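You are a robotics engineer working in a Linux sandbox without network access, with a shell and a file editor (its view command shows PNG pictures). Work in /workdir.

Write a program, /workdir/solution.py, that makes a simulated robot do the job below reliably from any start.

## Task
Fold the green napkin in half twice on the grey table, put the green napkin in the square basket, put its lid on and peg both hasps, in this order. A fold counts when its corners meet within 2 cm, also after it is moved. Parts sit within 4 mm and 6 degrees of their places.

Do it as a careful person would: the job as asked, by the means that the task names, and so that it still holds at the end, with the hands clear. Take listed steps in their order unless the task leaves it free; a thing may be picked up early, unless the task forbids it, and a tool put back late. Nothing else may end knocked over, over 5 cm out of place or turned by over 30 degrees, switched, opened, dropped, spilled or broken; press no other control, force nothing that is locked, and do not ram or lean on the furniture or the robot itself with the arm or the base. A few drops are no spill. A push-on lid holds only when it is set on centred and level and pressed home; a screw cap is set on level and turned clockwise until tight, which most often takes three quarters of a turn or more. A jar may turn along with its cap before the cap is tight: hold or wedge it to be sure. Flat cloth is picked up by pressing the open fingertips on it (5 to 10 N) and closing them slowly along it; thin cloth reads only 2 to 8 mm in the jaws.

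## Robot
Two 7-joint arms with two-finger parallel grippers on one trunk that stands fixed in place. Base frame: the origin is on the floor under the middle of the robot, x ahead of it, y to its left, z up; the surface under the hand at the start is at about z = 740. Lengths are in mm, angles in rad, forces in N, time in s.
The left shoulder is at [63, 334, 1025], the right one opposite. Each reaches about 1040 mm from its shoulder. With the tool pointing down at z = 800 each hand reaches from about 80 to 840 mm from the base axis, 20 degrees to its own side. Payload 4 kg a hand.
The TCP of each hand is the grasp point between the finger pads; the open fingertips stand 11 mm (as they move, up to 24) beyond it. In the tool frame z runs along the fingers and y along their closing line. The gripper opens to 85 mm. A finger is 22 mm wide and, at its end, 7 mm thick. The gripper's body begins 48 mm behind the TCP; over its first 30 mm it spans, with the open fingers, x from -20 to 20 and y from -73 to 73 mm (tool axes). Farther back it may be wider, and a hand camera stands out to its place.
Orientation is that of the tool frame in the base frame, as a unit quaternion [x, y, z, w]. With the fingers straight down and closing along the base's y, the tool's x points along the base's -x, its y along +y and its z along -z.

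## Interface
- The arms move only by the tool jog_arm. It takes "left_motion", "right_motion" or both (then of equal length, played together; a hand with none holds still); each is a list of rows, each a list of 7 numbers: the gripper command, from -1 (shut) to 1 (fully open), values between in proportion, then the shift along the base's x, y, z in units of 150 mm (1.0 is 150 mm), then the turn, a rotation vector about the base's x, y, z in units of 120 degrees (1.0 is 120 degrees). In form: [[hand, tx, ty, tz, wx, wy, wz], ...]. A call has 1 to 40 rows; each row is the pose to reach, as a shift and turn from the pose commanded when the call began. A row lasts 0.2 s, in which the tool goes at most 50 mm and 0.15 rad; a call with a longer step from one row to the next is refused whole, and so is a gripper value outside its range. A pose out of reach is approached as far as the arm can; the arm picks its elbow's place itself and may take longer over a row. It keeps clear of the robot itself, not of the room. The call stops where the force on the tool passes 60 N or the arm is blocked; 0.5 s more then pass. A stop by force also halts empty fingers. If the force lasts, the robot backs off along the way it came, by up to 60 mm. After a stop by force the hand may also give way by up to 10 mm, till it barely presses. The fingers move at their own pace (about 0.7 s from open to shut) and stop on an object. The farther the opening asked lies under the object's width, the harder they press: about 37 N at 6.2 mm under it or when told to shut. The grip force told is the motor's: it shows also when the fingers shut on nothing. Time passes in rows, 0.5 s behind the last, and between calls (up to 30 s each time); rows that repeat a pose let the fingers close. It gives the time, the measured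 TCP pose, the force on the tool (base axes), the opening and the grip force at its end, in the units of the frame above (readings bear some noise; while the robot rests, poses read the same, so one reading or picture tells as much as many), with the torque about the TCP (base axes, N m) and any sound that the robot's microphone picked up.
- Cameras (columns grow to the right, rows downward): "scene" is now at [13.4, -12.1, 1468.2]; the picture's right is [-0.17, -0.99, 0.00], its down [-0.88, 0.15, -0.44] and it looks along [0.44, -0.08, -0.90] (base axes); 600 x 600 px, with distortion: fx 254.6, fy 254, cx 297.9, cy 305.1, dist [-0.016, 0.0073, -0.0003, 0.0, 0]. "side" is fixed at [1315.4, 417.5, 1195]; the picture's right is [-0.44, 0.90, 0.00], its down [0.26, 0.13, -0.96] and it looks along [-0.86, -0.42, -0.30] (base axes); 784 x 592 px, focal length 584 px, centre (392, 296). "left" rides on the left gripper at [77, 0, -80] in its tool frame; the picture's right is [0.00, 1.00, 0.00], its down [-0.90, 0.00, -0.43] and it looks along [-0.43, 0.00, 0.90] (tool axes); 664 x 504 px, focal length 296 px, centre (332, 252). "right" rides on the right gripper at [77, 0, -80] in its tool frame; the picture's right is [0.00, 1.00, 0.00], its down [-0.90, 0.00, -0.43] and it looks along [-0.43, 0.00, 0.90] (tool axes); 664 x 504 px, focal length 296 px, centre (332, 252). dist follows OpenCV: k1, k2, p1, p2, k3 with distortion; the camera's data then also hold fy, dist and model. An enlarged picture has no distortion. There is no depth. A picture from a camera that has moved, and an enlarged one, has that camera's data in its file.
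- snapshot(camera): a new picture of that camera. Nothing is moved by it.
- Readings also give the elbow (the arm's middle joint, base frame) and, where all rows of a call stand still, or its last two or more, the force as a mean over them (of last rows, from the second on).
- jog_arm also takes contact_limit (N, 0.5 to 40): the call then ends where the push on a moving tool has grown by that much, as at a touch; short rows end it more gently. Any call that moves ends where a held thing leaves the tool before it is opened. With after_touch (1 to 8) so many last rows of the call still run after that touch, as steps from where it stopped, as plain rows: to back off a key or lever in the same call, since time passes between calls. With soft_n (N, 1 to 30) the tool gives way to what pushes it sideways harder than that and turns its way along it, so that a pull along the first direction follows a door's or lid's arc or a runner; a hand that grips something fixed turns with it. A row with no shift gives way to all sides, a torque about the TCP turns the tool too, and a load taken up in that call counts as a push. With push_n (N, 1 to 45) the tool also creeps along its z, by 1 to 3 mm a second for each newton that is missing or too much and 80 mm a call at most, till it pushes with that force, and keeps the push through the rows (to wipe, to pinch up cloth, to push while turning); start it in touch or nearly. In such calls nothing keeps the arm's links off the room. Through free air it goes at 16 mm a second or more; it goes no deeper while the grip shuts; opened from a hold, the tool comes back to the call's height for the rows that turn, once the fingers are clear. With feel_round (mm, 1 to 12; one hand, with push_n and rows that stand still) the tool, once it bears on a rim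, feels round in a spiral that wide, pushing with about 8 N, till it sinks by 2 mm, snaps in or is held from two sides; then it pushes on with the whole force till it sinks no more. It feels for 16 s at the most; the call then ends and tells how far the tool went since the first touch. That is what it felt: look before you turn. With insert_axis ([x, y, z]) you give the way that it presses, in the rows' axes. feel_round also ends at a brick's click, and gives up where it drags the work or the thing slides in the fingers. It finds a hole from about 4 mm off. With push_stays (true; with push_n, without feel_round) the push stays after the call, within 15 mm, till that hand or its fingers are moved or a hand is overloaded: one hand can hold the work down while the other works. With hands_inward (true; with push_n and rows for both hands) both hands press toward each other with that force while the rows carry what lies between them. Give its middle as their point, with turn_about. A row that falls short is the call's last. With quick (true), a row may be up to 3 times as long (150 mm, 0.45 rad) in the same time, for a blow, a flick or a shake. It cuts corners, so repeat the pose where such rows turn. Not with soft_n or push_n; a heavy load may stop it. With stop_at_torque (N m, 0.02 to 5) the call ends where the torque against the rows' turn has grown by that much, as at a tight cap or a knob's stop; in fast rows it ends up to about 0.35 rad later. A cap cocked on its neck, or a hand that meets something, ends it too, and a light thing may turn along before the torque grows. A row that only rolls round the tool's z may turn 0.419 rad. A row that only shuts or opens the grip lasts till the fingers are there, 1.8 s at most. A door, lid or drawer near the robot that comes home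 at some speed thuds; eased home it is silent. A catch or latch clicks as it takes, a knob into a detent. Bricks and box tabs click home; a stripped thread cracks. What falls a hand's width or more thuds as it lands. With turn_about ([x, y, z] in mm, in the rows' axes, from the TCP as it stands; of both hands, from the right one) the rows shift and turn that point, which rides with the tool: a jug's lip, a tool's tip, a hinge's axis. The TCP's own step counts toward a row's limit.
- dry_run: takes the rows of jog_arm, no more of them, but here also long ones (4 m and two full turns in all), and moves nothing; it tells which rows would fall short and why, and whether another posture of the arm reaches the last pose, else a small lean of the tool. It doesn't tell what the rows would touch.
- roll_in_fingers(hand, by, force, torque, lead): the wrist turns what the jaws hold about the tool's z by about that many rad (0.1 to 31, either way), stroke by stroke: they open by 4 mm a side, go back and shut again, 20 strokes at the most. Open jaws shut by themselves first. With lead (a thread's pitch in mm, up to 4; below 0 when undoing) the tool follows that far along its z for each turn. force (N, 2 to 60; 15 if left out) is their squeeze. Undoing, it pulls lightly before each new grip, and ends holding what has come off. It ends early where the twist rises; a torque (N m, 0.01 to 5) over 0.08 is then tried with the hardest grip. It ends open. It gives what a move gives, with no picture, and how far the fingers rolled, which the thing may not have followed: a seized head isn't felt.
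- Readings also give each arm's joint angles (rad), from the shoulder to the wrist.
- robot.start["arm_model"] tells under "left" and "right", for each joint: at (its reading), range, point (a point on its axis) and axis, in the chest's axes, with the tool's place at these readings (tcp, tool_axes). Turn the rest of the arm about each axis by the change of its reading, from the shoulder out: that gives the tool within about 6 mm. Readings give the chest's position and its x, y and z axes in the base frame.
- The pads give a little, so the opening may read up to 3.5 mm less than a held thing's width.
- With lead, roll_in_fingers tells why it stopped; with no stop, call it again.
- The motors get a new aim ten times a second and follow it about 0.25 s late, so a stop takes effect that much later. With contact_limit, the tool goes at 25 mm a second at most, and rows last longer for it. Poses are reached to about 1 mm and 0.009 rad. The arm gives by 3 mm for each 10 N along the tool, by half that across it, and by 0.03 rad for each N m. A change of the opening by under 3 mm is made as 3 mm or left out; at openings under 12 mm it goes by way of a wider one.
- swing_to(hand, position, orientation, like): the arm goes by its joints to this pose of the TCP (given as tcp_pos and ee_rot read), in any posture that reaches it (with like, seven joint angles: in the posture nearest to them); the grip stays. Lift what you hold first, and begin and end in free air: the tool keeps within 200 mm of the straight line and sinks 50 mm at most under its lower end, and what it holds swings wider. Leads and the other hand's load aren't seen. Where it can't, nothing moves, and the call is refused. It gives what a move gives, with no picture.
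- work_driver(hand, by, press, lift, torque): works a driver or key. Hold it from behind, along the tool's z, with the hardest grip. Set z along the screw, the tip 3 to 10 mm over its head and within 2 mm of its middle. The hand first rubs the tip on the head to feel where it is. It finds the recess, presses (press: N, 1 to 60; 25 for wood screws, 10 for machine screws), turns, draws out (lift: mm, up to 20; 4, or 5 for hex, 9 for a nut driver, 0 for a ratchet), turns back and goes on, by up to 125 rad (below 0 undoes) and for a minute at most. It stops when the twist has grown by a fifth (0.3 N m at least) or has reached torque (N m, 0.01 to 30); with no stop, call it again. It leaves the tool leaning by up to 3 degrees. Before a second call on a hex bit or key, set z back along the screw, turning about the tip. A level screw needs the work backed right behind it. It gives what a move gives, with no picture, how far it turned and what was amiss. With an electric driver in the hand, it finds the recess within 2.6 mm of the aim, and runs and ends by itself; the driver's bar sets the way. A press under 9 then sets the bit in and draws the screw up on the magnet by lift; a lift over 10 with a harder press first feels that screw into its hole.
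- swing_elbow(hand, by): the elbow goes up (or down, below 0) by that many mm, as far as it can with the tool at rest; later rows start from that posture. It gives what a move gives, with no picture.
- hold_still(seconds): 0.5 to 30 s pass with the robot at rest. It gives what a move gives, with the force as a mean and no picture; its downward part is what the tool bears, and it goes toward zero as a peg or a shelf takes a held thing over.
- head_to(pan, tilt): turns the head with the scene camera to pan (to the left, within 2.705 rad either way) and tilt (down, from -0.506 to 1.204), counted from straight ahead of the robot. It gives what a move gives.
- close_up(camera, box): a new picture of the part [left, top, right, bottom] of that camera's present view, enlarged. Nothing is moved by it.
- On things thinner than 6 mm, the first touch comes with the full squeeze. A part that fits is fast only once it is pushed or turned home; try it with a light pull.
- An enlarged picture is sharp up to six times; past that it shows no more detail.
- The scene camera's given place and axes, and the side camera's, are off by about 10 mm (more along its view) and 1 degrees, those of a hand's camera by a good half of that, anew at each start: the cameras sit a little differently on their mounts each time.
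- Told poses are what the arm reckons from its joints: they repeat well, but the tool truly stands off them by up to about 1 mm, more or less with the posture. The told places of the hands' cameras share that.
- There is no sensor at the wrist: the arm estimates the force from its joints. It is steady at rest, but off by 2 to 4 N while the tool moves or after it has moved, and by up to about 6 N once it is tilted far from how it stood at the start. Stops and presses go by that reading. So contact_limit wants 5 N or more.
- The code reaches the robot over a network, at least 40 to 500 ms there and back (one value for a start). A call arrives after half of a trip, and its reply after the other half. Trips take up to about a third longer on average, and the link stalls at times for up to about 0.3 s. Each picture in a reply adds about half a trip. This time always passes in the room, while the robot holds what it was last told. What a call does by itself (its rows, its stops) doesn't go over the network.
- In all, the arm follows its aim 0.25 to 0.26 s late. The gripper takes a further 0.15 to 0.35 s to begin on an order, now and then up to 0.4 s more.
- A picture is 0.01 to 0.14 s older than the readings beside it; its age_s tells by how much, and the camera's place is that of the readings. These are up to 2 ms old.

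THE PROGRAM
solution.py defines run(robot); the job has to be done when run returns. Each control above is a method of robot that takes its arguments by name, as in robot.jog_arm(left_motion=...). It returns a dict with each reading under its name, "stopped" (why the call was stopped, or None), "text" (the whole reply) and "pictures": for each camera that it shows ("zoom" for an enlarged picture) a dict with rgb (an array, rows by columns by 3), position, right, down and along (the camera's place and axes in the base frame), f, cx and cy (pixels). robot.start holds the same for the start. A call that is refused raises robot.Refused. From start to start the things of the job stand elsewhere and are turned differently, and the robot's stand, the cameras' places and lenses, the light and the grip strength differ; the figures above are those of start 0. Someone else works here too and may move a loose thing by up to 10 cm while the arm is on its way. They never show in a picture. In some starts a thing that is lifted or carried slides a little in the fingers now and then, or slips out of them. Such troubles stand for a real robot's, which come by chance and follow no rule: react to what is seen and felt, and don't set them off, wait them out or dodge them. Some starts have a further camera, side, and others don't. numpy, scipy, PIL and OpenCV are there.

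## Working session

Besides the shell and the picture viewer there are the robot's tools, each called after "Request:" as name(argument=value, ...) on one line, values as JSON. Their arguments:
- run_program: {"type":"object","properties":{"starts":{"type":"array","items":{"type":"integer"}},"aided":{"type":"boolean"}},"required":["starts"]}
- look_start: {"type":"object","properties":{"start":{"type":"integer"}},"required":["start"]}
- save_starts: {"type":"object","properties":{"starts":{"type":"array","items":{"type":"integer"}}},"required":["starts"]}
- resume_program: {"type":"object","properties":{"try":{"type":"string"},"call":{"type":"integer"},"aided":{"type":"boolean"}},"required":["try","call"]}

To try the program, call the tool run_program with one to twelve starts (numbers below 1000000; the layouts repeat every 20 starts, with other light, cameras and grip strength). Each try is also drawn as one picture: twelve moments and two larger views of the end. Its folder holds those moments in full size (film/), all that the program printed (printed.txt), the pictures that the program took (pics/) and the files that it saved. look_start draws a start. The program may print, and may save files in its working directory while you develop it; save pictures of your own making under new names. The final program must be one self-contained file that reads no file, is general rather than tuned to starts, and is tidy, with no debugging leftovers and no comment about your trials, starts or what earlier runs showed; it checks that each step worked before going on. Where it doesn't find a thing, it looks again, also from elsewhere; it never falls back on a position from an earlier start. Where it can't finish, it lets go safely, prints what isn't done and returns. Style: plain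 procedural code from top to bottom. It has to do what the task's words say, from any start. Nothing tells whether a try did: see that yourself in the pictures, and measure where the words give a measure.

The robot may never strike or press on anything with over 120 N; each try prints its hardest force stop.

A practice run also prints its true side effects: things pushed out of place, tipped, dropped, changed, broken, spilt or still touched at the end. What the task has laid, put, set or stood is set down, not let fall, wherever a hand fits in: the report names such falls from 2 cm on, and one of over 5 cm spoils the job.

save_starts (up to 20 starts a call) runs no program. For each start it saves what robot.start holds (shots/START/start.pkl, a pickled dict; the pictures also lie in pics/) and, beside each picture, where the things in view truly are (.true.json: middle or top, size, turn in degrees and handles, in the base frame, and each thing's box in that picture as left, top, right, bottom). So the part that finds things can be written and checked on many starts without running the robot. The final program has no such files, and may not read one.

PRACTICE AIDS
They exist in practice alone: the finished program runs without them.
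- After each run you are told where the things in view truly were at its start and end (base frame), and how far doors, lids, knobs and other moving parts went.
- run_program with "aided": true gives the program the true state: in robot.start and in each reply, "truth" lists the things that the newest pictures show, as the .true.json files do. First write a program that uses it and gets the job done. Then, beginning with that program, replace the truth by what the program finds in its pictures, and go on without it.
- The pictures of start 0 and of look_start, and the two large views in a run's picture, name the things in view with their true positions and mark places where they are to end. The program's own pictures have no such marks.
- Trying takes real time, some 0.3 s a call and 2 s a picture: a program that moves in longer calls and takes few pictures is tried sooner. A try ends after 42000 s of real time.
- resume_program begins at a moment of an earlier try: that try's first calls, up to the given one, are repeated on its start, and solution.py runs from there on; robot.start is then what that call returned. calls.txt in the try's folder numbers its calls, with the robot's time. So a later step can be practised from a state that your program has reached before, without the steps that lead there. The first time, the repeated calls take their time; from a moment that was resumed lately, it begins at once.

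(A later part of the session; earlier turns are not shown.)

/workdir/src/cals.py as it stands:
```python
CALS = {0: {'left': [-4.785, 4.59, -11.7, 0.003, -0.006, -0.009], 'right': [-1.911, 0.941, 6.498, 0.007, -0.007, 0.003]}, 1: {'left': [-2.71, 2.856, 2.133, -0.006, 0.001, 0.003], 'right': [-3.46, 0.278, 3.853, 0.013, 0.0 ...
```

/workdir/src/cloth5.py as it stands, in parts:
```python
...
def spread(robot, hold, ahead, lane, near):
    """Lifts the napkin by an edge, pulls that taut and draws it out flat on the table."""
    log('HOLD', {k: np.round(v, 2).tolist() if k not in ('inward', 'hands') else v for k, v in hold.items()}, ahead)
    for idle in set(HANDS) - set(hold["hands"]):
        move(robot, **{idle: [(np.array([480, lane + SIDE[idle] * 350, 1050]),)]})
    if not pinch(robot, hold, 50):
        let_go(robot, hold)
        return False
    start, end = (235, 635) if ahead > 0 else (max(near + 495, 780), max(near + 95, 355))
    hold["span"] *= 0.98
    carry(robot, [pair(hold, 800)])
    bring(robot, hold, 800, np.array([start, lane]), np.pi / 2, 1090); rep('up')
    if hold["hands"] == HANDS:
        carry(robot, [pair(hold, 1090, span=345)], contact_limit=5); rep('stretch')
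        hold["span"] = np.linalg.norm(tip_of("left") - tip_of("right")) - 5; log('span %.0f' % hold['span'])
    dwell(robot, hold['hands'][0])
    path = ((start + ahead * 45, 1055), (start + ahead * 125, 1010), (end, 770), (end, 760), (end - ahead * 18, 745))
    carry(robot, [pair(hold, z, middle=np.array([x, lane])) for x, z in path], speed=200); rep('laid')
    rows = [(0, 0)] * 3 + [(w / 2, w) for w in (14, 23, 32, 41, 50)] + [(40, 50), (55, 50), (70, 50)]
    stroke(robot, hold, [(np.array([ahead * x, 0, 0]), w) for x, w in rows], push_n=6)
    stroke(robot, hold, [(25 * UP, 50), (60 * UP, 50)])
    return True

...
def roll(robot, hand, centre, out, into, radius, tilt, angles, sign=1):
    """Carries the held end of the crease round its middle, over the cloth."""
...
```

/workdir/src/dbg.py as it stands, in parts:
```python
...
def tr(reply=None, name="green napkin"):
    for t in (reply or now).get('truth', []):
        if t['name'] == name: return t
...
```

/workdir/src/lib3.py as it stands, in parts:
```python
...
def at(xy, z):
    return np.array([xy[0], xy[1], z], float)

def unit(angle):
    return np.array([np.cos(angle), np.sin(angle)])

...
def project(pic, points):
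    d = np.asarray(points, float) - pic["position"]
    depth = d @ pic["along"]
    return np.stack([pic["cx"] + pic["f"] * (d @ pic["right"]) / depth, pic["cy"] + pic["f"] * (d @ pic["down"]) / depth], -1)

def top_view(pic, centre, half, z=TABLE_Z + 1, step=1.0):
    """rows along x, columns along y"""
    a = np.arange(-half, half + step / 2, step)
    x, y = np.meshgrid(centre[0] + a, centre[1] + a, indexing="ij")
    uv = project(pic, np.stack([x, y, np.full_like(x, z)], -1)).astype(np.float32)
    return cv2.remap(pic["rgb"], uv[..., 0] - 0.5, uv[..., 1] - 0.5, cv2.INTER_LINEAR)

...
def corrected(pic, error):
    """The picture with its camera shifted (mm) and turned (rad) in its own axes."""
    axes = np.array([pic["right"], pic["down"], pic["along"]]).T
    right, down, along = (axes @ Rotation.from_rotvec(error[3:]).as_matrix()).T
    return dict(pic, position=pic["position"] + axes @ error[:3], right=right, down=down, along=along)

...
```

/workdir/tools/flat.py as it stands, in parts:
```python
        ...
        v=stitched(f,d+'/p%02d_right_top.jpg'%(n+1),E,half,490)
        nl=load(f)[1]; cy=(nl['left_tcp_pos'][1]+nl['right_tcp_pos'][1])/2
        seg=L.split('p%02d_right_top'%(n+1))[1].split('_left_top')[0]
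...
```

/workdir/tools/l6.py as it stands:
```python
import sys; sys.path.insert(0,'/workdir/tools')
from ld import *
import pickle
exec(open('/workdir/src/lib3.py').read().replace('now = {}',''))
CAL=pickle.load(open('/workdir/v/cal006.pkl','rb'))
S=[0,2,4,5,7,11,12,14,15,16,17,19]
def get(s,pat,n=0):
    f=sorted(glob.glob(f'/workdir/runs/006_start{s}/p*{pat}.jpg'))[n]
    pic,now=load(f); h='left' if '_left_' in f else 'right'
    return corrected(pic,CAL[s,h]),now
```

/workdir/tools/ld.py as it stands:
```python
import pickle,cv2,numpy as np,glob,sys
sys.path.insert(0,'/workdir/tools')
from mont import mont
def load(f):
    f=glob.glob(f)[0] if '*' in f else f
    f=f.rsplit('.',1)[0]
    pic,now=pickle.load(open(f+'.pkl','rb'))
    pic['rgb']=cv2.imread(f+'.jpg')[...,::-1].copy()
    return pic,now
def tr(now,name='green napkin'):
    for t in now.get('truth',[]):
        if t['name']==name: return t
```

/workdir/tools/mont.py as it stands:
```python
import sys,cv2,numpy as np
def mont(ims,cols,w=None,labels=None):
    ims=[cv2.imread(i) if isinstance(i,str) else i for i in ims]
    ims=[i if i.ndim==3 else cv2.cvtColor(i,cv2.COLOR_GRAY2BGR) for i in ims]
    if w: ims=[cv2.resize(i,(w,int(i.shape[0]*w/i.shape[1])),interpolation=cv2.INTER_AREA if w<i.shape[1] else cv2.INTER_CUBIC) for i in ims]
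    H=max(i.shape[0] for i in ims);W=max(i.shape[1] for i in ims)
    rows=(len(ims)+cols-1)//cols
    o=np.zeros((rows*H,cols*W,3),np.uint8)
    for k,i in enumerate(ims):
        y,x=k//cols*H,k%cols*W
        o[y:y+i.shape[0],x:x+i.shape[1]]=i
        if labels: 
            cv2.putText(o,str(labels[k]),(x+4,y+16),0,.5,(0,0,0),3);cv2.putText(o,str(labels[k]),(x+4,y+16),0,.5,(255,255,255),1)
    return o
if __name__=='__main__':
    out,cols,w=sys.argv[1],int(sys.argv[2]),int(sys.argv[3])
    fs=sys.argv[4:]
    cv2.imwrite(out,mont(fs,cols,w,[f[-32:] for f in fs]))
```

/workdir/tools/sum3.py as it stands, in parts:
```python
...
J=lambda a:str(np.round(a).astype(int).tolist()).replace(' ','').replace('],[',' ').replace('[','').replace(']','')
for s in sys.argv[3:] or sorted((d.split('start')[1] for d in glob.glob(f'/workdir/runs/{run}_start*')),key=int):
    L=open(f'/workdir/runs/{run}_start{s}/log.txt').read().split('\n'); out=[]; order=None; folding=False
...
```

View /workdir/start0/pics/000_scene.png

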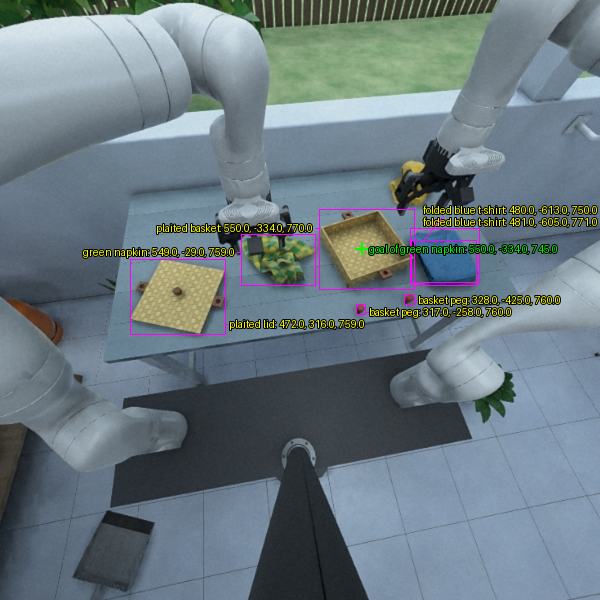

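```bash
cd /workdir; python tools/mont.py v/a.jpg 3 600 runs/006_start0/p0[1-3]*.jpg runs/006_start7/p0[1-3]*.jpg runs/006_start15/p0[1-3]*.jpg; python tools/sum3.py 033 ftv; cat runs/033_start0/solution.py | tail -42 | head -3; python - <<'E'
import json
T=json.load(open('/workdir/shots/0/pics/000_scene.true.json'))
for t in T['things']: print(t)
E
```

```text
== 0 k:0,flip:0,dwell:3,fix:[(30,44),(20,50),(45,50)],fixes:0,scoop:(35,0,0),top:825,tilt:0.35 .28 p2.1/2.1 .76 p2.1/2.1 .93 E[-1,2,0,18] T333,338,355,332 p1.2/49.7 x45 x45 x45 .93 E[0,2,0,3] T336,351,356,322 p2.1/2.1 order3,2,1,0 F1 15,6 0,-1 
     ROLL03  13 [2,2,1 -8,9,1 3,2,4]  top31 
     FOLD2   13 [1,2,1 -9,9,1 2,2,4]  top20 
     Tdown   13 [2,1,1 -8,9,1 3,2,4] 85.1/0 46.7/0 top19 
     Tshut   18 [2,1,1 -8,9,1 4,-4,3] 85.1/0 2.8/11 top35 
     Tgate   30 [2,1,1 -8,9,0 9,-16,2] 85.1/0 2.3/11 top102 
     Trim    28 [2,2,0 -10,8,0 9,-5,16] 84.9/0 2.3/11 top81 
     Tin     31 [1,1,1 -8,1,2 11,-23,1] 85.1/0 2.3/11 top45 
     END     31 [2,1,1 -8,1,2 11,-23,1]  top31
== 1 k:1,flip:1,dwell:0,fix:[(30,44),(20,50),(45,50)],fixes:0,scoop:(35,0,0),top:845,tilt:0.35 .25 p2.1/2.1 .69 p2.1/2.1 a339/290 .94 E[4,3,4,0] T353,351,347,346 p2.1/2.1 order3,0,1,2 F1 -1,13 4,8 
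     ROLL03  25 [-2,12,0 -16,19,0 -7,23,0]  top28 
     FOLD2   25 [-2,12,0 -16,19,0 -8,23,0]  top18 
     Tdown   25 [-2,12,0 -16,19,0 -8,23,0] 85.2/0 47.1/0 top18 
     Tshut   25 [-1,13,0 -15,20,1 -5,17,2] 85.2/0 2.4/29 top25 
     Tgate   37 [-2,13,0 -16,19,2 14,-2,1] 85.2/0 2.4/29 top122 
     Trim    38 [2,2,0 -14,6,0 19,-4,17] 85.2/0 2.4/29 top76 
     Tin     45 [1,-1,0 -13,2,2 27,-19,0] 85.2/0 2.4/29 top35 
     END     45 [2,-2,0 -12,2,2 28,-19,0]  top31
== 3 k:3,flip:0,dwell:3,fix:[(30,44),(20,50),(45,50)],fixes:1,scoop:(35,0,0),top:830,tilt:0.55 .28 p0.0/3.0 .26 p1.9/3.0 .61 p3.0/1.9 .88 p1.9/1.9 a335/263 a335/263 a335/263 a335/263 .95 E[2,0,1,0] T346,347,355,349 p1.9/1.9 order0,3,2,1 F1 2,-10 -3,-4 
     ROLL05  27 [-2,-5,1 -17,0,21 -3,-19,10]  top28 
     FOLD2   27 [-2,-5,1 -17,-1,21 -2,-19,10]  top24 
     Tdown   27 [-2,-5,1 -17,0,21 -2,-19,10] 85.1/0 46.6/0 top24 
     Tshut   26 [-2,-5,1 -17,-1,20 -2,-18,10] 85.1/0 4.1/5 top40 
     Tgate   26 [-3,-4,1 -17,1,20 -5,-18,9] 85.1/0 2.2/36 top102 
     Trim    25 [1,-5,2 -17,11,10 -2,-4,23] 85.1/0 2.2/35 top72 
     Tin     27 [4,-9,0 -10,-11,20 4,-25,9] 85.1/0 2.2/36 top37 
     END     27 [3,-9,0 -10,-11,20 3,-25,9]  top37
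== 4 k:4,flip:1,dwell:0,fix:[(30,44),(20,50),(45,50)],fixes:1,scoop:(48,0,0),top:825,tilt:0.55 .32 p0.0/2.0 .29 p2.0/2.0 .56 p2.0/2.3 .74 p2.9/2.0 .77 p11.2/2.0 a231/318 .46 p2.3/2.0 .46 p3.2/2.0 .62
== 6 k:6,flip:0,dwell:3,fix:[(30,44),(20,50),(45,50)],fixes:2,scoop:(48,0,0),top:845,tilt:0.35 .32 p1.6/2.0 .54 p2.3/2.0 .79 p2.0/2.0 a293/336 a294/338 a294/338 a294/338 .94 E[4,2,1,4] T348,344,346,354 p2.0/2.0 order3,2,1,0 F1 5,-3 -17,-9 
     ROLL03  45 [3,-3,1 -36,19,-1 -5,5,3]  top43 
     FOLD2   45 [3,-2,0 -36,20,-2 -5,6,2]  top34 
     Tdown   45 [3,-2,0 -36,20,-2 -6,6,2] 85.1/0 59.9/0 top34 
     Tshut   45 [3,-2,0 -37,19,-1 -7,7,3] 85.1/0 4.0/8 top37 
     Tgate   46 [5,-11,-5 -36,10,-7 -5,-9,-3] 85.1/0 3.2/7 top132 
     Trim    43 [11,-12,21 -28,-11,4 3,-8,27] 85.1/0 3.2/6 top82 
     Tin     43 [14,-25,-7 -27,-11,-7 7,-28,1] 85.1/0 3.6/7 top47 
     END     44 [14,-25,-7 -27,-10,-7 6,-28,1]  top40
== 8 k:8,flip:1,dwell:0,fix:[(30,44),(20,50),(45,50)],fixes:2,scoop:(48,0,0),top:830,tilt:0.35 .31 p2.0/2.4 .72 p2.0/3.2 .76 p2.0/2.0 a340/277 .94 E[0,7,0,17] T349,331,332,349 p0.8/50.4 x403 x403 x403 .94 E[1,6,0,18] T353,330,319,351 p1.6/50.4 x414 x414 x414 .93 E[0,6,0,4] T354,324,307,351 p2.0/2.0 order1,2,3,0 F1 2,4 5,7 
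     ROLL03  14 [1,4,1 -9,5,1 5,2,1]  top29 
     FOLD2   12 [1,4,1 -8,5,1 4,2,1]  top17 
     Tdown   12 [1,4,1 -8,5,1 4,2,1] 84.8/0 60.0/0 top17 
     Tshut   13 [1,4,1 -8,5,2 4,1,1] 84.8/0 8.4/30 top27 
     Tgate   28 [1,4,2 -14,3,5 7,-15,1] 84.8/0 3.6/11 top115 
     Trim    35 [4,-14,-4 -13,-15,-3 13,-25,18] 84.8/0 3.6/11 top86 
     Tin     35 [9,-2,-16 -9,-2,-14 13,-26,-19] 84.8/0 4.0/13 top50 
     END     38 [10,-4,-15 -9,-4,-13 15,-30,-18]  top31
== 9 k:9,flip:0,dwell:3,fix:[(30,44),(20,50),(45,50)],fixes:3,scoop:(40,5,0),top:825,tilt:0.55 .30 p2.9/2.2 .72 p2.2/2.2 .92 p2.2/2.2 a337/280 a336/281 a336/281 a336/281 .95 E[17,6,3,3] T338,348,355,332 p1.4/50.4 x43 x43 x43 .91 p2.2/2.5 a253/333 a253/330 a253/330 a253/330 .90
== 10 k:10,flip:1,dwell:0,fix:[(30,44),(20,50),(45,50)],fixes:3,scoop:(40,5,0),top:845,tilt:0.55 .27 p1.7/2.9 .73 p2.0/2.0 a312/270 .95 E[0,1,5,21] T326,354,352,334 p1.2/49.9 x46 x45 x45 .92 p2.3/2.0 a255/330 .95 E[12,2,4,0] T342,354,349,336 p0.0/49.6 x54 x54 x54 .93 E[5,5,2,1] T342,356,354,328 p2.0/2.0 order2,3,0,1 F1 36,-24 -1,-24 
     ROLL05  52 [38,-20,11 5,18,0 20,-18,2]  top39 
     FOLD2   52 [38,-20,11 5,18,0 20,-18,2]  top38 
     Tdown   52 [38,-20,11 5,18,0 20,-18,2] 84.7/0 52.8/0 top38 
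     Tshut   52 [38,-21,15 6,17,1 21,-27,3] 84.7/0 10.4/32 top43 
     Tgate   46 [40,-18,14 6,9,2 23,-34,2] 84.7/0 2.9/7 top131 
     Trim    54 [27,24,33 8,28,13 18,0,51] 84.7/0 2.9/7 top84 
     Tin     77 [37,-14,16 13,-1,4 38,-67,2] 84.7/0 3.2/8 top52 
     END     77 [38,-12,15 14,-1,3 40,-66,2]  top45
== 12 k:12,flip:0,dwell:3,fix:[(30,44),(20,50),(45,50)],fixes:4,scoop:(40,5,0),top:830,tilt:0.35 .25 p1.9/1.9 .79 p1.9/0.0 .80 p1.9/2.2 a264/338 a264/337 a264/337 a264/337 .89 p1.9/1.9 .95 E[4,20,1,1] T334,354,351,333 p49.6/1.9 x38 x37 x37 .92 p1.9/1.9 a264/336 a264/335 a264/335 a264/335 .92
== 13 k:13,flip:1,dwell:0,fix:[(30,44),(20,50),(45,50)],fixes:4,scoop:(50,0,1),top:825,tilt:0.35 .29 p1.6/6.0 .71 p2.1/2.1 a273/239 .72 p2.1/2.1 a331/277 .95 E[7,3,1,1] T346,352,347,347 p2.1/2.1 order1,2,3,0 F1 -6,-3 -3,4 
     ROLL03  12 [-1,0,1 -2,-7,2 6,-10,2]  top28 
     FOLD2   12 [-1,0,1 -2,-7,2 6,-10,2]  top18 
     Tdown   12 [-1,0,1 -2,-7,2 6,-10,2] 85.3/0 61.9/0 top18 
     Tshut   20 [-1,0,1 -5,-8,2 5,-19,3] 85.3/0 6.0/20 top40 
     Tgate   21 [-1,0,2 -9,-9,2 3,-21,3] 85.3/0 3.1/28 top113 
     Trim    35 [2,5,10 -4,1,20 7,7,34] 85.3/0 3.1/28 top86 
     Tin     24 [3,-3,0 -3,-9,1 2,-23,-8] 85.3/0 3.1/28 top50 
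     END     23 [4,-3,1 -3,-9,2 3,-22,-7]  top38
== 16 k:16,flip:0,dwell:3,fix:[(30,44),(20,50),(45,50)],fixes:5,scoop:(50,0,1),top:845,tilt:0.55 .25 p2.0/6.4 .62 p2.0/2.4 a252/284 a252/289 a252/288 a252/288 .84 p2.0/2.0 a332/283 a333/283 a333/283 a333/283 .94 E[4,0,1,2] T352,350,345,344 p2.0/2.0 order0,3,2,1 F1 1,-6 0,3 
     ROLL05  18 [0,-1,1 -13,11,0 -5,-4,6]  top27 
     FOLD2   18 [0,-1,1 -13,11,0 -4,-4,6]  top25 
     Tdown   18 [0,-1,1 -13,11,0 -4,-3,6] 85.1/0 62.0/0 top26 
     Tshut   22 [0,-2,1 -14,9,0 -3,-9,5] 85.1/0 2.9/36 top35 
     Tgate   21 [0,-3,1 -11,8,1 -3,-11,6] 85.1/0 2.9/35 top130 
     Trim    37 [0,3,11 -7,16,9 3,18,32] 85.1/0 2.9/36 top84 
     Tin     20 [-2,-5,1 -10,-1,1 -1,-18,6] 85.1/0 2.9/36 top47 
     END     20 [-1,-5,1 -10,-1,1 -1,-18,6]  top41
== 19 k:19,flip:1,dwell:0,fix:[(30,44),(20,50),(45,50)],fixes:5,scoop:(50,0,1),top:830,tilt:0.55 .29 p1.6/2.0 .77 p2.0/2.0 a330/284 .95 E[2,3,3,-1] T349,357,351,340 p2.0/2.0 order3,0,1,2 F1 36,5 41,-2 
     ROLL05  36 [36,5,0 21,19,2 17,9,23]  top29 
     FOLD2   36 [36,5,0 21,19,2 16,9,22]  top23 
     Tdown   36 [36,5,0 21,19,2 17,9,22] 85.2/0 62.0/0 top23 
     Tshut   36 [36,6,0 21,17,2 27,4,11] 85.2/0 4.0/25 top37 
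     Tgate   35 [35,-5,0 23,8,2 30,-4,4] 85.2/0 3.6/25 top119 
     Trim    57 [34,7,19 29,26,30 37,19,39] 85.2/0 3.6/25 top84 
     Tin     93 [41,-16,-1 36,-81,15 38,-85,2] 85.2/0 3.6/25 top49 
     END     94 [41,-15,-1 36,-81,17 39,-85,7]  top51
        if len(areas) >= 3 and max(areas[-3:]) < 0.56 and min(areas[-2:]) > 0.36:
            hold, way = tip_hold(rim, [lid, basket], near, True); areas = []; log('DEEP')
        if not hold: hold, way = edge_hold(rim, P(ahead, 0) if ahead or it > 1 else None, [lid, basket], near)
{'name': 'green napkin', 'centre': [549.0, -29.0, 759.0], 'corners': [[681.0, 85.0, 741.0], [661.0, 101.0, 741.0], [452.0, -64.0, 754.0], [576.0, -165.0, 741.0]], 'top_z': 807.0, 'own_corners': [[519.0, -17.0, 741.0], [460.0, -105.0, 741.0], [591.0, -159.0, 741.0], [664.0, 84.0, 741.0]], 'lies_open': 0.33, 'box': [241, 234, 315, 285]}
{'name': 'grey table', 'top': [635.0, -140.0, 740.0], 'size': [1340.0, 690.0], 'yaw': -90.0}
{'name': 'square basket', 'top': [550.0, -334.0, 745.0], 'size': [224.0, 224.0], 'yaw': -77.0}
{'name': 'plaited basket', 'centre': [550.0, -334.0, 770.0], 'size': [236.0, 304.0, 60.0], 'yaw': -77.0, 'tilt': 0, 'foot_top_z': [740.0, 800.0], 'box': [319, 209, 414, 289]}
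{'name': 'plaited lid', 'centre': [472.0, 316.0, 759.0], 'size': [236.0, 304.0, 38.0], 'yaw': -21.0, 'tilt': 0, 'foot_top_z': [740.0, 778.0], 'box': [130, 259, 225, 334]}
{'name': 'basket peg', 'centre': [317.0, -258.0, 760.0], 'size': [23.0, 23.0, 40.0], 'yaw': -106.0, 'tilt': 0, 'foot_top_z': [740.0, 780.0], 'box': [356, 304, 365, 314]}
{'name': 'basket peg', 'centre': [328.0, -425.0, 760.0], 'size': [23.0, 23.0, 40.0], 'yaw': -88.0, 'tilt': 0, 'foot_top_z': [740.0, 780.0], 'box': [404, 294, 414, 304]}
{'name': 'folded blue t-shirt', 'centre': [481.0, -605.0, 771.0], 'size': [189.0, 229.0, 21.0], 'yaw': -89.0, 'tilt': 0, 'foot_top_z': [761.0, 782.0], 'box': [410, 228, 479, 282]}
{'name': 'folded blue t-shirt', 'centre': [480.0, -613.0, 750.0], 'size': [189.0, 229.0, 21.0], 'yaw': -91.0, 'tilt': 0, 'foot_top_z': [738.0, 762.0], 'box': [411, 240, 476, 285]}
```

View /workdir/v/a.jpg

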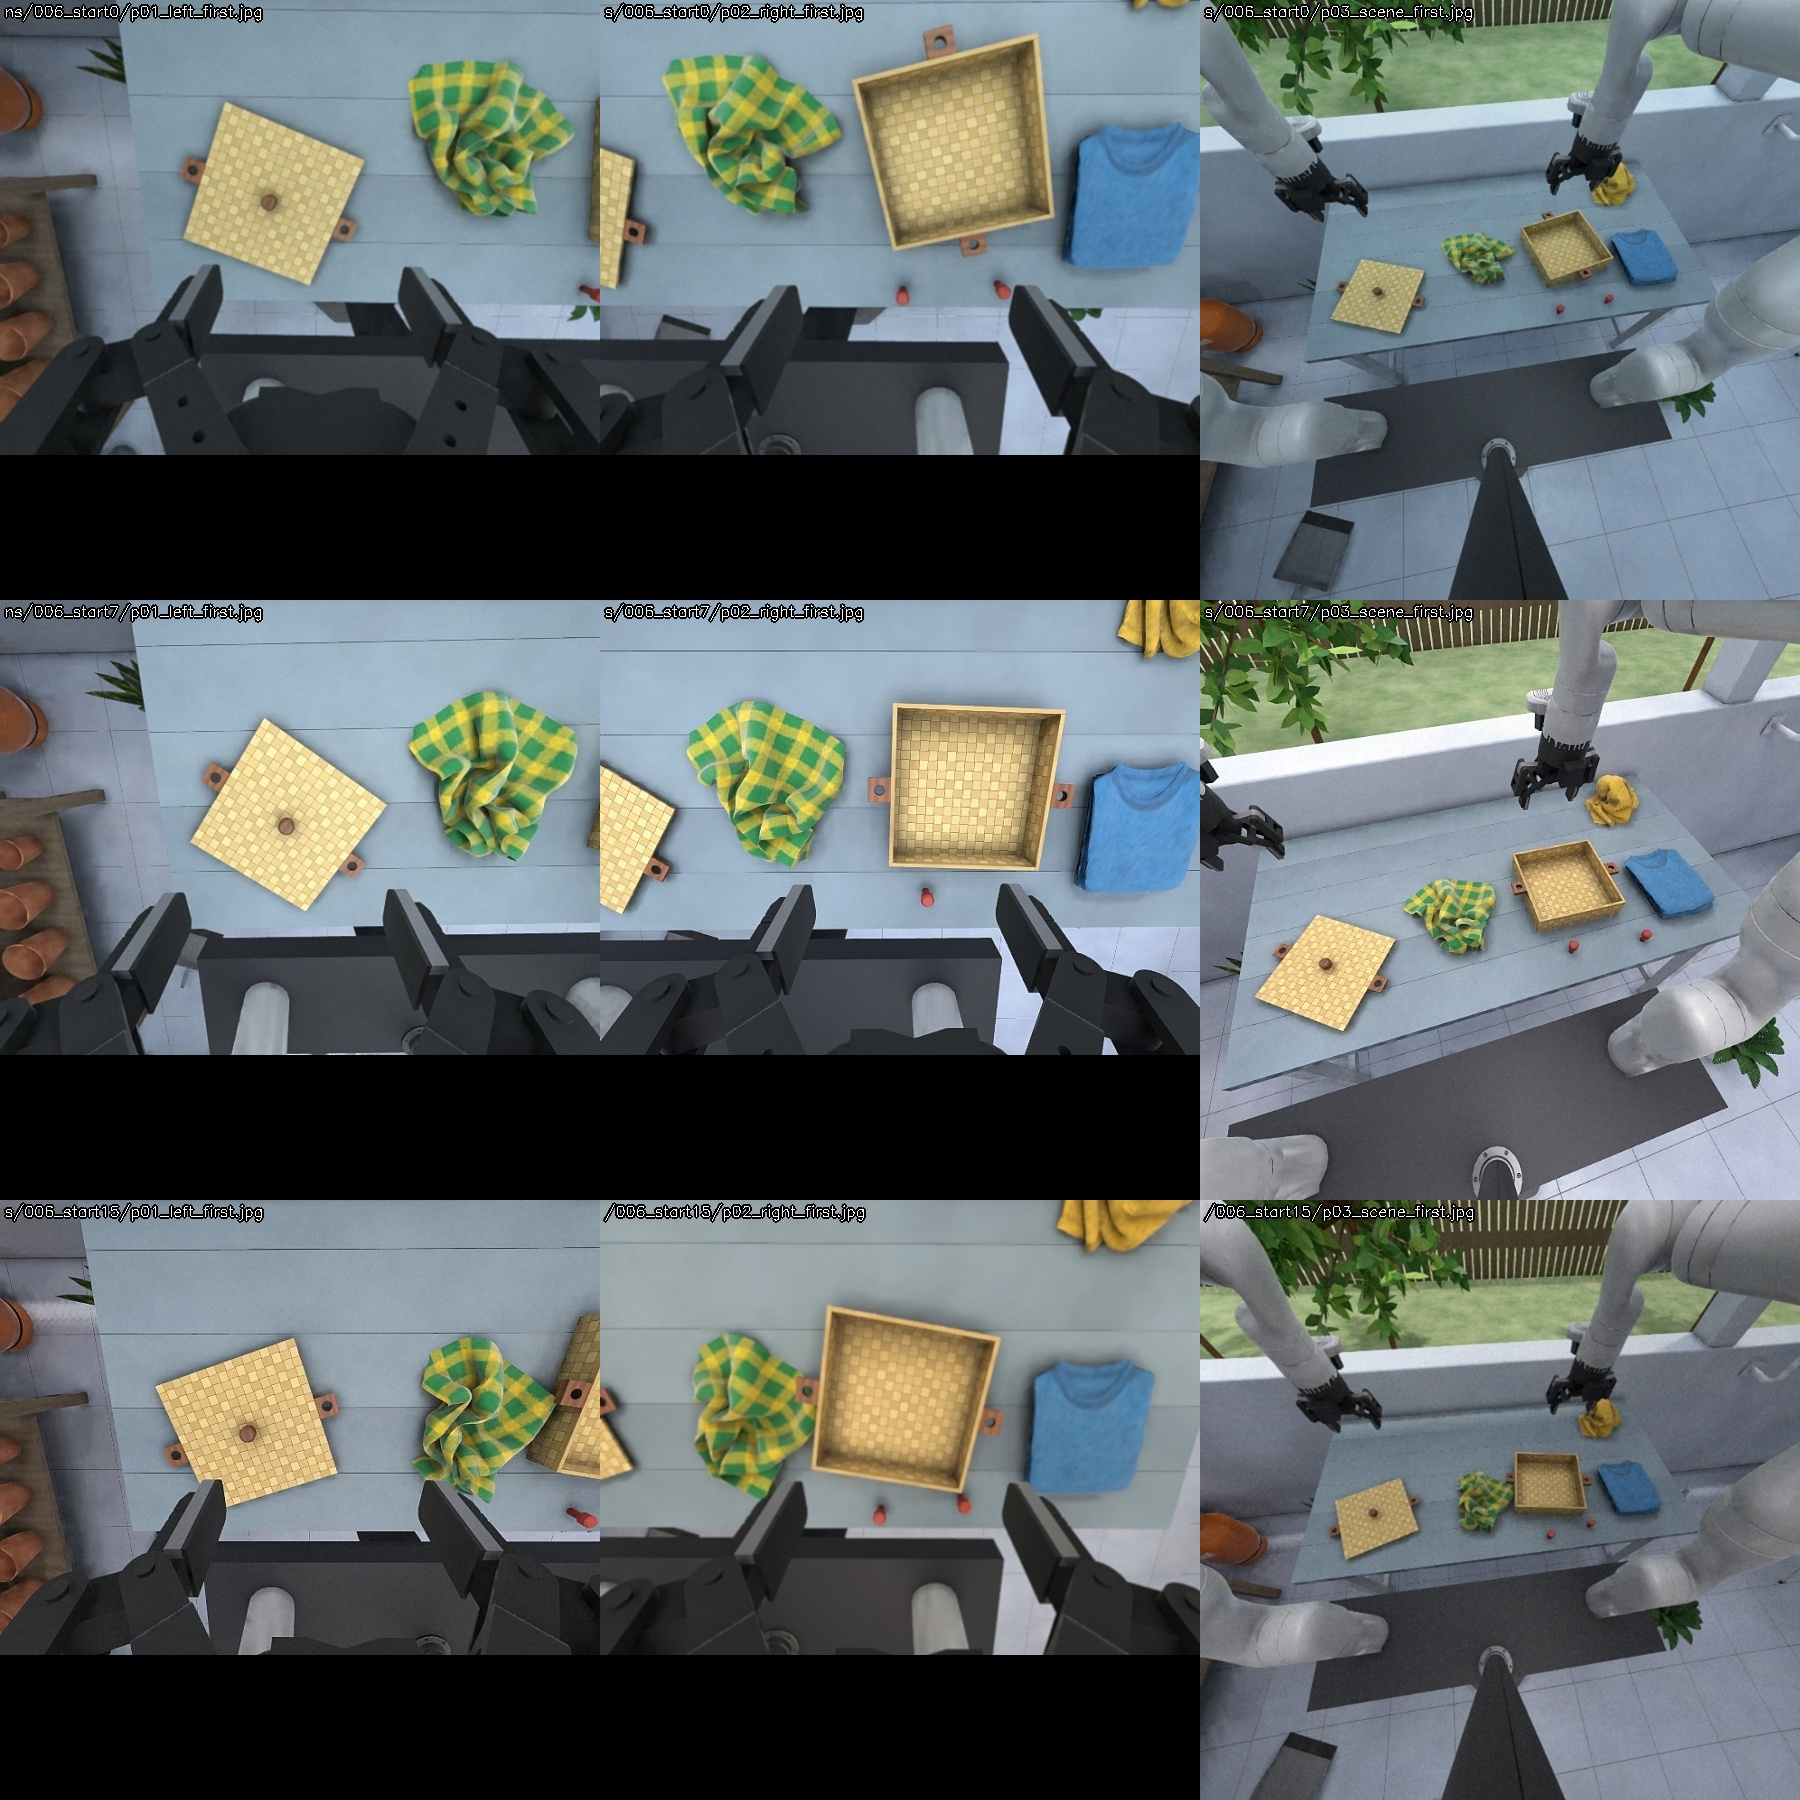

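```bash
cd /workdir; cat > /tmp/col.py <<'E'
exec(open('/workdir/tools/l6.py').read())
def samp(pic,pts):
    uv=project(pic,np.array(pts)); ok=(uv>2).all(1)&(uv<(660,290)).all(1)
    uv=uv[ok].astype(int); b=cv2.GaussianBlur(pic['rgb'].astype(np.float32),(0,0),0.7)+3
    return b[uv[:,1],uv[:,0]]
def show(n,c,g):
    if len(c)==0: return ''
    r,b=c[:,0]/c[:,1]/g[0],c[:,2]/c[:,1]/g[1]
    return '%s r%.2f-%.2f b%.2f-%.2f g%d'%(n,*np.percentile(r,[5,95]),*np.percentile(b,[5,95]),np.median(c[:,1]))
rng=np.random.default_rng(0)
for s in S:
  for pat in ('right_first','right_end','right_cal0'):
    pic,now=get(s,pat)
    v=cv2.GaussianBlur(pic['rgb'][:290].astype(np.float32),(0,0),1)+3
    r,b=v[...,0]/v[...,1],v[...,2]/v[...,1]; m=(v[...,1]>70)&(abs(r-.93)<.2)&(abs(b-1.05)<.2); g=np.median(r[m]),np.median(b[m])
    B=tr(now,'plaited basket'); c=np.array(B['centre'][:2]); y=np.radians(B['yaw']+90); u,w=unit(y),unit(y+np.pi/2)
    top=811 if 0 else 800
    o=['%d %s grey %.3f %.3f %d'%(s,pat[6:9],*g,np.median(v[...,1][m]))]
    if pat!='right_end':
        o.append(show('floor',samp(pic,[at(c+a*u+b*w,745) for a,b in rng.uniform(-108,108,(400,2))]),g))
        o.append(show('tab',samp(pic,[at(c+sg*(135+13*np.cos(a))*u+13*np.sin(a)*w,796) for a in np.arange(0,6.3,.2) for sg in (1,-1)]),g))
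    else:
        o.append(show('lid',samp(pic,[at(c+a*u+b*w,804) for a,b in rng.uniform(-108,108,(400,2))]),g))
        o.append(show('knob',samp(pic,[at(c+a*u+b*w,829) for a,b in rng.uniform(-6,6,(100,2))]),g))
    pegs=[t for t in now['truth'] if t['name']=='basket peg']
    if pegs: o.append(show('peg',samp(pic,[at(np.array(t['centre'][:2])+d,t['foot_top_z'][1]) for t in pegs for d in rng.uniform(-5,5,(50,2))]),g))
    print(' | '.join(o))
E
python /tmp/col.py
```

```text
0 fir grey 0.861 1.087 165 | floor r1.25-1.32 b0.60-0.67 g178 | tab r1.48-1.57 b0.70-0.79 g117 | 
0 end grey 0.862 1.086 169 | lid r1.23-1.29 b0.63-0.69 g205 | knob r1.46-1.52 b0.77-0.83 g114 | peg r2.21-2.26 b0.87-0.88 g106
0 cal grey 0.864 1.089 166 | floor r1.25-1.31 b0.59-0.68 g171 | tab r1.46-1.61 b0.67-0.80 g111 | peg r2.28-2.41 b0.84-0.90 g87
2 fir grey 0.967 0.984 184 | floor r1.19-1.33 b0.59-0.68 g171 | tab r1.51-1.59 b0.69-0.77 g106 | 
2 end grey 0.956 0.990 155 | lid r1.11-1.29 b0.61-0.73 g197 | knob r1.51-1.56 b0.74-0.81 g95 | peg r1.00-2.75 b0.79-1.04 g89
2 cal grey 0.969 0.986 187 | floor r1.17-1.33 b0.58-0.69 g170 | tab r1.50-1.59 b0.67-0.74 g131 | peg r2.07-2.38 b0.85-0.90 g86
4 fir grey 0.882 1.058 186 | floor r1.18-1.31 b0.60-0.70 g211 | tab r1.47-1.56 b0.70-0.77 g133 | 
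4 end grey 0.886 1.053 191 | lid r1.13-1.25 b0.63-0.77 g243 | knob r1.44-1.50 b0.78-0.81 g139 | peg r2.30-2.35 b0.84-0.87 g123
4 cal grey 0.885 1.058 191 | floor r1.14-1.31 b0.59-0.71 g210 | tab r1.44-1.50 b0.74-0.80 g157 | peg r2.06-2.52 b0.83-0.90 g126
5 fir grey 0.938 1.009 145 | floor r1.24-1.33 b0.60-0.68 g174 | tab r1.56-1.61 b0.72-0.76 g96 | peg r2.05-2.17 b0.85-0.91 g91
5 end grey 0.947 0.994 160 | lid r1.21-1.29 b0.62-0.70 g189 | knob r1.45-1.51 b0.78-0.82 g103 | peg r2.02-2.08 b0.86-0.89 g110
5 cal grey 0.947 1.006 164 | floor r1.23-1.33 b0.59-0.68 g178 | tab r1.38-1.58 b0.72-0.82 g117 | peg r2.26-2.56 b0.81-0.90 g79
7 fir grey 0.884 1.108 180 | floor r1.21-1.33 b0.60-0.68 g192 | tab r1.50-1.62 b0.67-0.78 g126 | 
7 end grey 0.887 1.105 185 | lid r1.13-1.29 b0.62-0.70 g232 | knob r1.45-1.51 b0.76-0.82 g129 | peg r2.28-2.78 b0.82-0.88 g96
7 cal grey 0.885 1.107 177 | floor r1.22-1.33 b0.59-0.68 g188 | tab r1.47-1.54 b0.73-0.79 g134 | peg r2.18-2.32 b0.85-0.90 g107
11 fir grey 0.919 0.997 134 | floor r1.26-1.33 b0.59-0.67 g151 | tab r1.45-1.58 b0.72-0.83 g99 | 
11 end grey 0.918 0.999 128 | lid r1.24-1.30 b0.60-0.68 g168 | knob r1.43-1.50 b0.78-0.82 g97 | peg r2.15-2.27 b0.85-0.90 g83
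11 cal grey 0.931 0.992 168 | floor r1.24-1.32 b0.58-0.68 g165 | tab r1.50-1.59 b0.66-0.77 g102 | peg r2.22-2.46 b0.83-0.88 g96
12 fir grey 0.860 1.108 179 | floor r1.25-1.33 b0.60-0.68 g195 | tab r1.50-1.57 b0.71-0.78 g132 | peg r2.25-2.48 b0.83-0.89 g104
12 end grey 0.863 1.102 177 | lid r1.22-1.29 b0.62-0.69 g215 | knob r1.46-1.54 b0.75-0.80 g112 | peg r1.21-2.78 b0.87-0.99 g84
12 cal grey 0.866 1.104 184 | floor r1.25-1.32 b0.59-0.67 g185 | tab r1.50-1.56 b0.72-0.79 g126 | peg r2.24-2.33 b0.85-0.88 g107
14 fir grey 0.912 1.032 156 | floor r1.25-1.32 b0.59-0.68 g171 | tab r1.45-1.63 b0.66-0.81 g110 | 
14 end grey 0.910 1.032 150 | lid r1.24-1.30 b0.60-0.69 g190 | knob r1.45-1.51 b0.76-0.82 g104 | peg r0.77-2.68 b0.43-0.87 g79
14 cal grey 0.913 1.033 161 | floor r1.25-1.32 b0.58-0.68 g171 | tab r1.42-1.47 b0.76-0.83 g139 | peg r2.13-2.51 b0.83-0.90 g94
15 fir grey 0.934 1.013 165 | floor r1.27-1.33 b0.60-0.66 g173 | tab r1.49-1.62 b0.67-0.77 g108 | 
15 end grey 0.934 1.012 166 | lid r1.23-1.30 b0.61-0.69 g200 | knob r1.49-1.56 b0.75-0.80 g104 | peg r1.12-2.73 b0.41-0.90 g84
15 cal grey 0.932 1.013 153 | floor r1.26-1.35 b0.58-0.66 g158 | tab r1.51-1.59 b0.72-0.78 g113 | peg r1.99-2.30 b0.84-0.90 g96
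16 fir grey 0.915 1.056 163 | floor r1.25-1.32 b0.61-0.68 g181 | tab r1.49-1.55 b0.70-0.78 g128 | 
16 end grey 0.920 1.047 166 | lid r1.22-1.28 b0.62-0.70 g201 | knob r1.48-1.54 b0.76-0.80 g105 | 
16 cal grey 0.921 1.052 173 | floor r1.24-1.32 b0.60-0.68 g180 | tab r1.39-1.58 b0.71-0.83 g133 | peg r2.14-2.64 b0.84-0.91 g92
17 fir grey 0.851 1.153 125 | floor r1.28-1.35 b0.60-0.67 g134 | tab r1.55-1.64 b0.71-0.78 g84 | 
17 end grey 0.852 1.149 122 | lid r1.27-1.32 b0.61-0.68 g157 | knob r1.49-1.57 b0.76-0.81 g83 | peg r2.36-2.43 b0.88-0.90 g70
17 cal grey 0.854 1.148 121 | floor r1.28-1.36 b0.58-0.67 g128 | tab r1.52-1.61 b0.71-0.78 g82 | peg r2.35-2.46 b0.84-0.91 g71
19 fir grey 0.912 1.076 175 | floor r1.22-1.32 b0.59-0.68 g191 | tab r1.52-1.60 b0.69-0.77 g123 | 
19 end grey 0.913 1.073 183 | lid r1.13-1.27 b0.63-0.71 g226 | knob r1.47-1.51 b0.76-0.81 g123 | peg r2.29-2.33 b0.87-0.89 g102
19 cal grey 0.913 1.078 178 | floor r1.22-1.32 b0.59-0.69 g180 | tab r1.51-1.58 b0.69-0.77 g119 | peg r2.39-2.59 b0.81-0.88 g94
```

```bash
cd /workdir; cat > /tmp/sh.py <<'E'
import sys; sys.path.insert(0,'/workdir/tools')
from ld import *
from scipy.spatial.transform import Rotation
import pickle
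J=lambda a:str(np.round(a).astype(int).tolist()).replace(' ','')
for run in ('033','032','031'):
  for d in sorted(glob.glob(f'/workdir/runs/{run}_start*')):
    fs=sorted(glob.glob(d+'/p*.pkl'),key=lambda f:int(f.split('/')[-1][1:].split('_')[0]))
    o=None
    for f in fs:
        tag=f.rsplit('_',1)[1][:-4]
        if tag not in('1shut','1hang','1laid','FOLD1'): continue
        pic,now=pickle.load(open(f,'rb')); t=tr(now)
        if not t: continue
        c=np.array(t['own_corners'])
        tips=[np.array(now[h+'_tcp_pos'])+24.3*Rotation.from_quat(now[h+'_ee_rot']).apply([0,0,1]) for h in('left','right')]
        if tag=='1shut':
            far=np.argsort(-c[:,0])[:2]; nr=np.argsort(-c[:,0])[2:]
            o=[far[np.argmax(c[far,1])],nr[np.argmax(c[nr,1])],nr[np.argmin(c[nr,1])],far[np.argmin(c[far,1])]]
            print(d[-11:],J(o),'diag',J([np.linalg.norm(c[0]-c[2]),np.linalg.norm(c[1]-c[3])]))
        if o is None: continue
        if tag!='FOLD1':
            mid=(tips[0]+tips[1])/2; a=tips[0]-tips[1]; span=np.linalg.norm(a); a/=span; R=np.array([[a[1],-a[0],0],[a[0],a[1],0],[0,0,1]])
        print('   ',tag,'span %.0f'%span,J((c[o]-mid)@R.T))
E
python /tmp/sh.py | head -75
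```

```text
/033_start0 [2,3,0,1] diag [472,465]
    1shut span 308 [[156,179,-3],[-145,176,-3],[-153,-178,-2],[157,-178,-3]]
    1hang span 309 [[2,178,-158],[-8,172,-150],[-8,-179,-160],[1,-176,-158]]
    1laid span 311 [[154,173,5],[140,166,2],[156,-179,-12],[156,-180,-11]]
    FOLD1 span 311 [[155,172,5],[140,166,2],[156,-179,-12],[156,-180,-11]]
/033_start1 [0,3,2,1] diag [478,465]
    1shut span 313 [[152,180,-4],[-159,167,-2],[-158,-184,-4],[157,-173,-4]]
    1hang span 315 [[-8,176,-164],[-14,164,-165],[-21,-185,-159],[-15,-174,-162]]
    1laid span 316 [[158,178,-13],[159,165,-13],[155,-184,-13],[159,-176,-13]]
    FOLD1 span 316 [[158,178,-13],[159,165,-13],[155,-184,-13],[159,-176,-13]]
033_start10 [3,2,1,0] diag [475,467]
    1shut span 312 [[168,165,12],[-137,187,-4],[-159,-169,-4],[158,-186,-4]]
    1hang span 313 [[26,159,-171],[-9,188,-136],[-9,-166,-165],[4,-181,-164]]
    1laid span 314 [[172,164,4],[135,188,-12],[162,-163,-12],[160,-187,-12]]
    FOLD1 span 314 [[172,164,4],[136,188,-12],[162,-163,-12],[160,-187,-12]]
033_start13 [2,1,0,3] diag [464,469]
    1shut span 315 [[151,176,14],[-156,180,-3],[-153,-174,-3],[155,-172,7]]
    1hang span 316 [[18,175,-154],[-7,177,-165],[-8,-175,-163],[5,-172,-159]]
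    1laid span 317 [[153,177,6],[159,181,-12],[159,-173,-12],[156,-169,-1]]
    FOLD1 span 317 [[153,177,6],[159,180,-12],[159,-173,-12],[156,-169,-1]]
033_start16 [3,0,1,2] diag [469,469]
    1shut span 314 [[159,170,-4],[-153,175,-4],[-155,-178,-4],[158,-177,-2]]
    1hang span 313 [[-13,166,-162],[-17,174,-162],[-15,-176,-162],[-5,-177,-158]]
    1laid span 316 [[161,170,-12],[160,176,-12],[160,-180,-12],[160,-177,-8]]
    FOLD1 span 316 [[161,170,-12],[160,176,-12],[160,-180,-12],[160,-177,-8]]
033_start19 [0,3,2,1] diag [472,465]
    1shut span 317 [[152,177,-3],[-155,167,9],[-160,-178,2],[158,-178,-3]]
    1hang span 317 [[-6,175,-163],[-31,164,-154],[-28,-175,-159],[-3,-181,-162]]
    1laid span 319 [[160,175,-13],[123,170,-11],[118,-180,-13],[159,-182,-13]]
    FOLD1 span 319 [[160,175,-13],[123,170,-11],[118,-180,-13],[159,-182,-13]]
/033_start3 [3,0,1,2] diag [477,462]
    1shut span 312 [[151,173,-4],[-153,183,-4],[-159,-170,-4],[157,-179,-4]]
    1hang span 313 [[-2,171,-150],[-1,180,-163],[-22,-169,-164],[-11,-170,-155]]
    1laid span 314 [[160,171,-12],[158,181,-12],[160,-173,-12],[157,-177,-12]]
    FOLD1 span 314 [[160,171,-12],[158,181,-12],[160,-173,-12],[157,-177,-12]]
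/033_start6 [2,3,0,1] diag [463,452]
    1shut span 315 [[158,168,-3],[-159,164,-3],[-140,-187,-2],[126,-188,-2]]
    1hang span 314 [[-11,165,-160],[-24,168,-155],[-12,-179,-154],[20,-181,-128]]
    1laid span 316 [[158,164,-7],[154,167,-7],[144,-182,-12],[127,-191,-9]]
    FOLD1 span 316 [[158,164,-6],[153,167,-6],[144,-182,-12],[127,-191,-9]]
/033_start8 [2,1,0,3] diag [475,442]
    1shut span 310 [[160,177,-3],[-133,156,-3],[-155,-179,-3],[157,-177,-3]]
    1hang span 311 [[18,172,-163],[10,160,-153],[-5,-182,-160],[4,-176,-160]]
    1laid span 312 [[161,174,-5],[159,170,-7],[153,-185,-12],[158,-178,-12]]
    FOLD1 span 312 [[161,174,-5],[159,170,-7],[153,-185,-12],[158,-178,-12]]
```

```bash
cd /workdir; cat > /tmp/sh2.py <<'E'
import sys; sys.path.insert(0,'/workdir/tools')
from ld import *
import pickle
J=lambda a:str(np.round(a).astype(int).tolist()).replace(' ','')
for run in ('033','030','029','028'):
  for d in sorted(glob.glob(f'/workdir/runs/{run}_start*')):
    fs=sorted(glob.glob(d+'/p*_left_top.pkl'),key=lambda f:int(f.split('/')[-1][1:].split('_')[0]))
    out=[]
    for f in fs:
        pic,now=pickle.load(open(f,'rb')); t=tr(now)
        if not t: continue
        c=np.array(t['own_corners']); s=np.linalg.norm(c-np.roll(c,1,0),axis=1)
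        if s.min()>335: out.append('%s %s d%s top%d'%(f.split('/')[-1][:3],J(s),J([np.linalg.norm(c[0]-c[2]),np.linalg.norm(c[1]-c[3])]),t['top_z']-740))
    if out: print(d[14:],' | '.join(out))
E
python /tmp/sh2.py; python - <<'E'
import sys; sys.path.insert(0,'/workdir/tools')
from ld import *
exec(open('/workdir/src/lib3.py').read()); exec(open('/workdir/src/cals.py').read())
ims=[]
for s in (1,3,6,10,13,19):
    fs=sorted(glob.glob(f'/workdir/runs/033_start{s}/p*_top.pkl'),key=lambda f:int(f.split('/')[-1][1:].split('_')[0]))[-2:]
    v=[]
    for f in fs:
        pic,n=load(f); h='left' if '_left_' in f else 'right'
        y=(n['left_tcp_pos'][1]+n['right_tcp_pos'][1])/2
        v.append(top_view(corrected(pic,np.array(CALS[s][h])),(480,y),290))
    im=np.concatenate([v[1][:,:290],v[0][:,290:]],1).copy()
    for c in tr(n)['own_corners']: cv2.circle(im,(int(c[1]-y+290),int(c[0]-480+290)),3,(255,0,0),1)
    ims.append(im[::-1,::-1,::-1].copy())
cv2.imwrite('/workdir/v/a.jpg',mont(ims,3,None,[1,3,6,10,13,19]))
E
```

```text
033_start1 p11 [353,351,347,346] d[502,486] top13
033_start10 p19 [342,354,349,336] d[497,478] top25
033_start13 p14 [346,352,347,347] d[491,494] top18
033_start16 p20 [352,350,345,344] d[492,491] top11
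033_start19 p11 [349,357,351,340] d[499,489] top13
033_start3 p19 [346,347,355,349] d[499,489] top12
033_start6 p17 [348,344,346,354] d[493,492] top9
030_start0 p11 [350,350,355,336] d[498,486] top13
030_start3 p13 [350,350,354,348] d[494,497] top12
030_start4 p13 [336,347,352,345] d[485,490] top15
030_start8 p11 [353,350,345,349] d[499,489] top8
030_start9 p11 [343,353,352,354] d[497,494] top11
029_start1 p09 [356,353,349,340] d[504,484] top8
029_start19 p11 [342,341,357,348] d[496,485] top11
029_start3 p11 [353,349,358,349] d[499,497] top7
029_start6 p11 [346,351,345,350] d[493,492] top8
029_start8 p11 [346,344,351,350] d[496,487] top10
028_start0 p09 [346,343,351,356] d[494,494] top9
028_start1 p11 [340,352,353,335] d[497,478] top11
028_start16 p11 [344,352,348,346] d[493,490] top11
028_start6 p11 [350,355,355,352] d[499,499] top7
028_start8 p11 [349,352,348,345] d[494,492] top10
028_start9 p11 [342,351,351,336] d[492,484] top18 | p13 [352,349,354,349] d[499,494] top8
```

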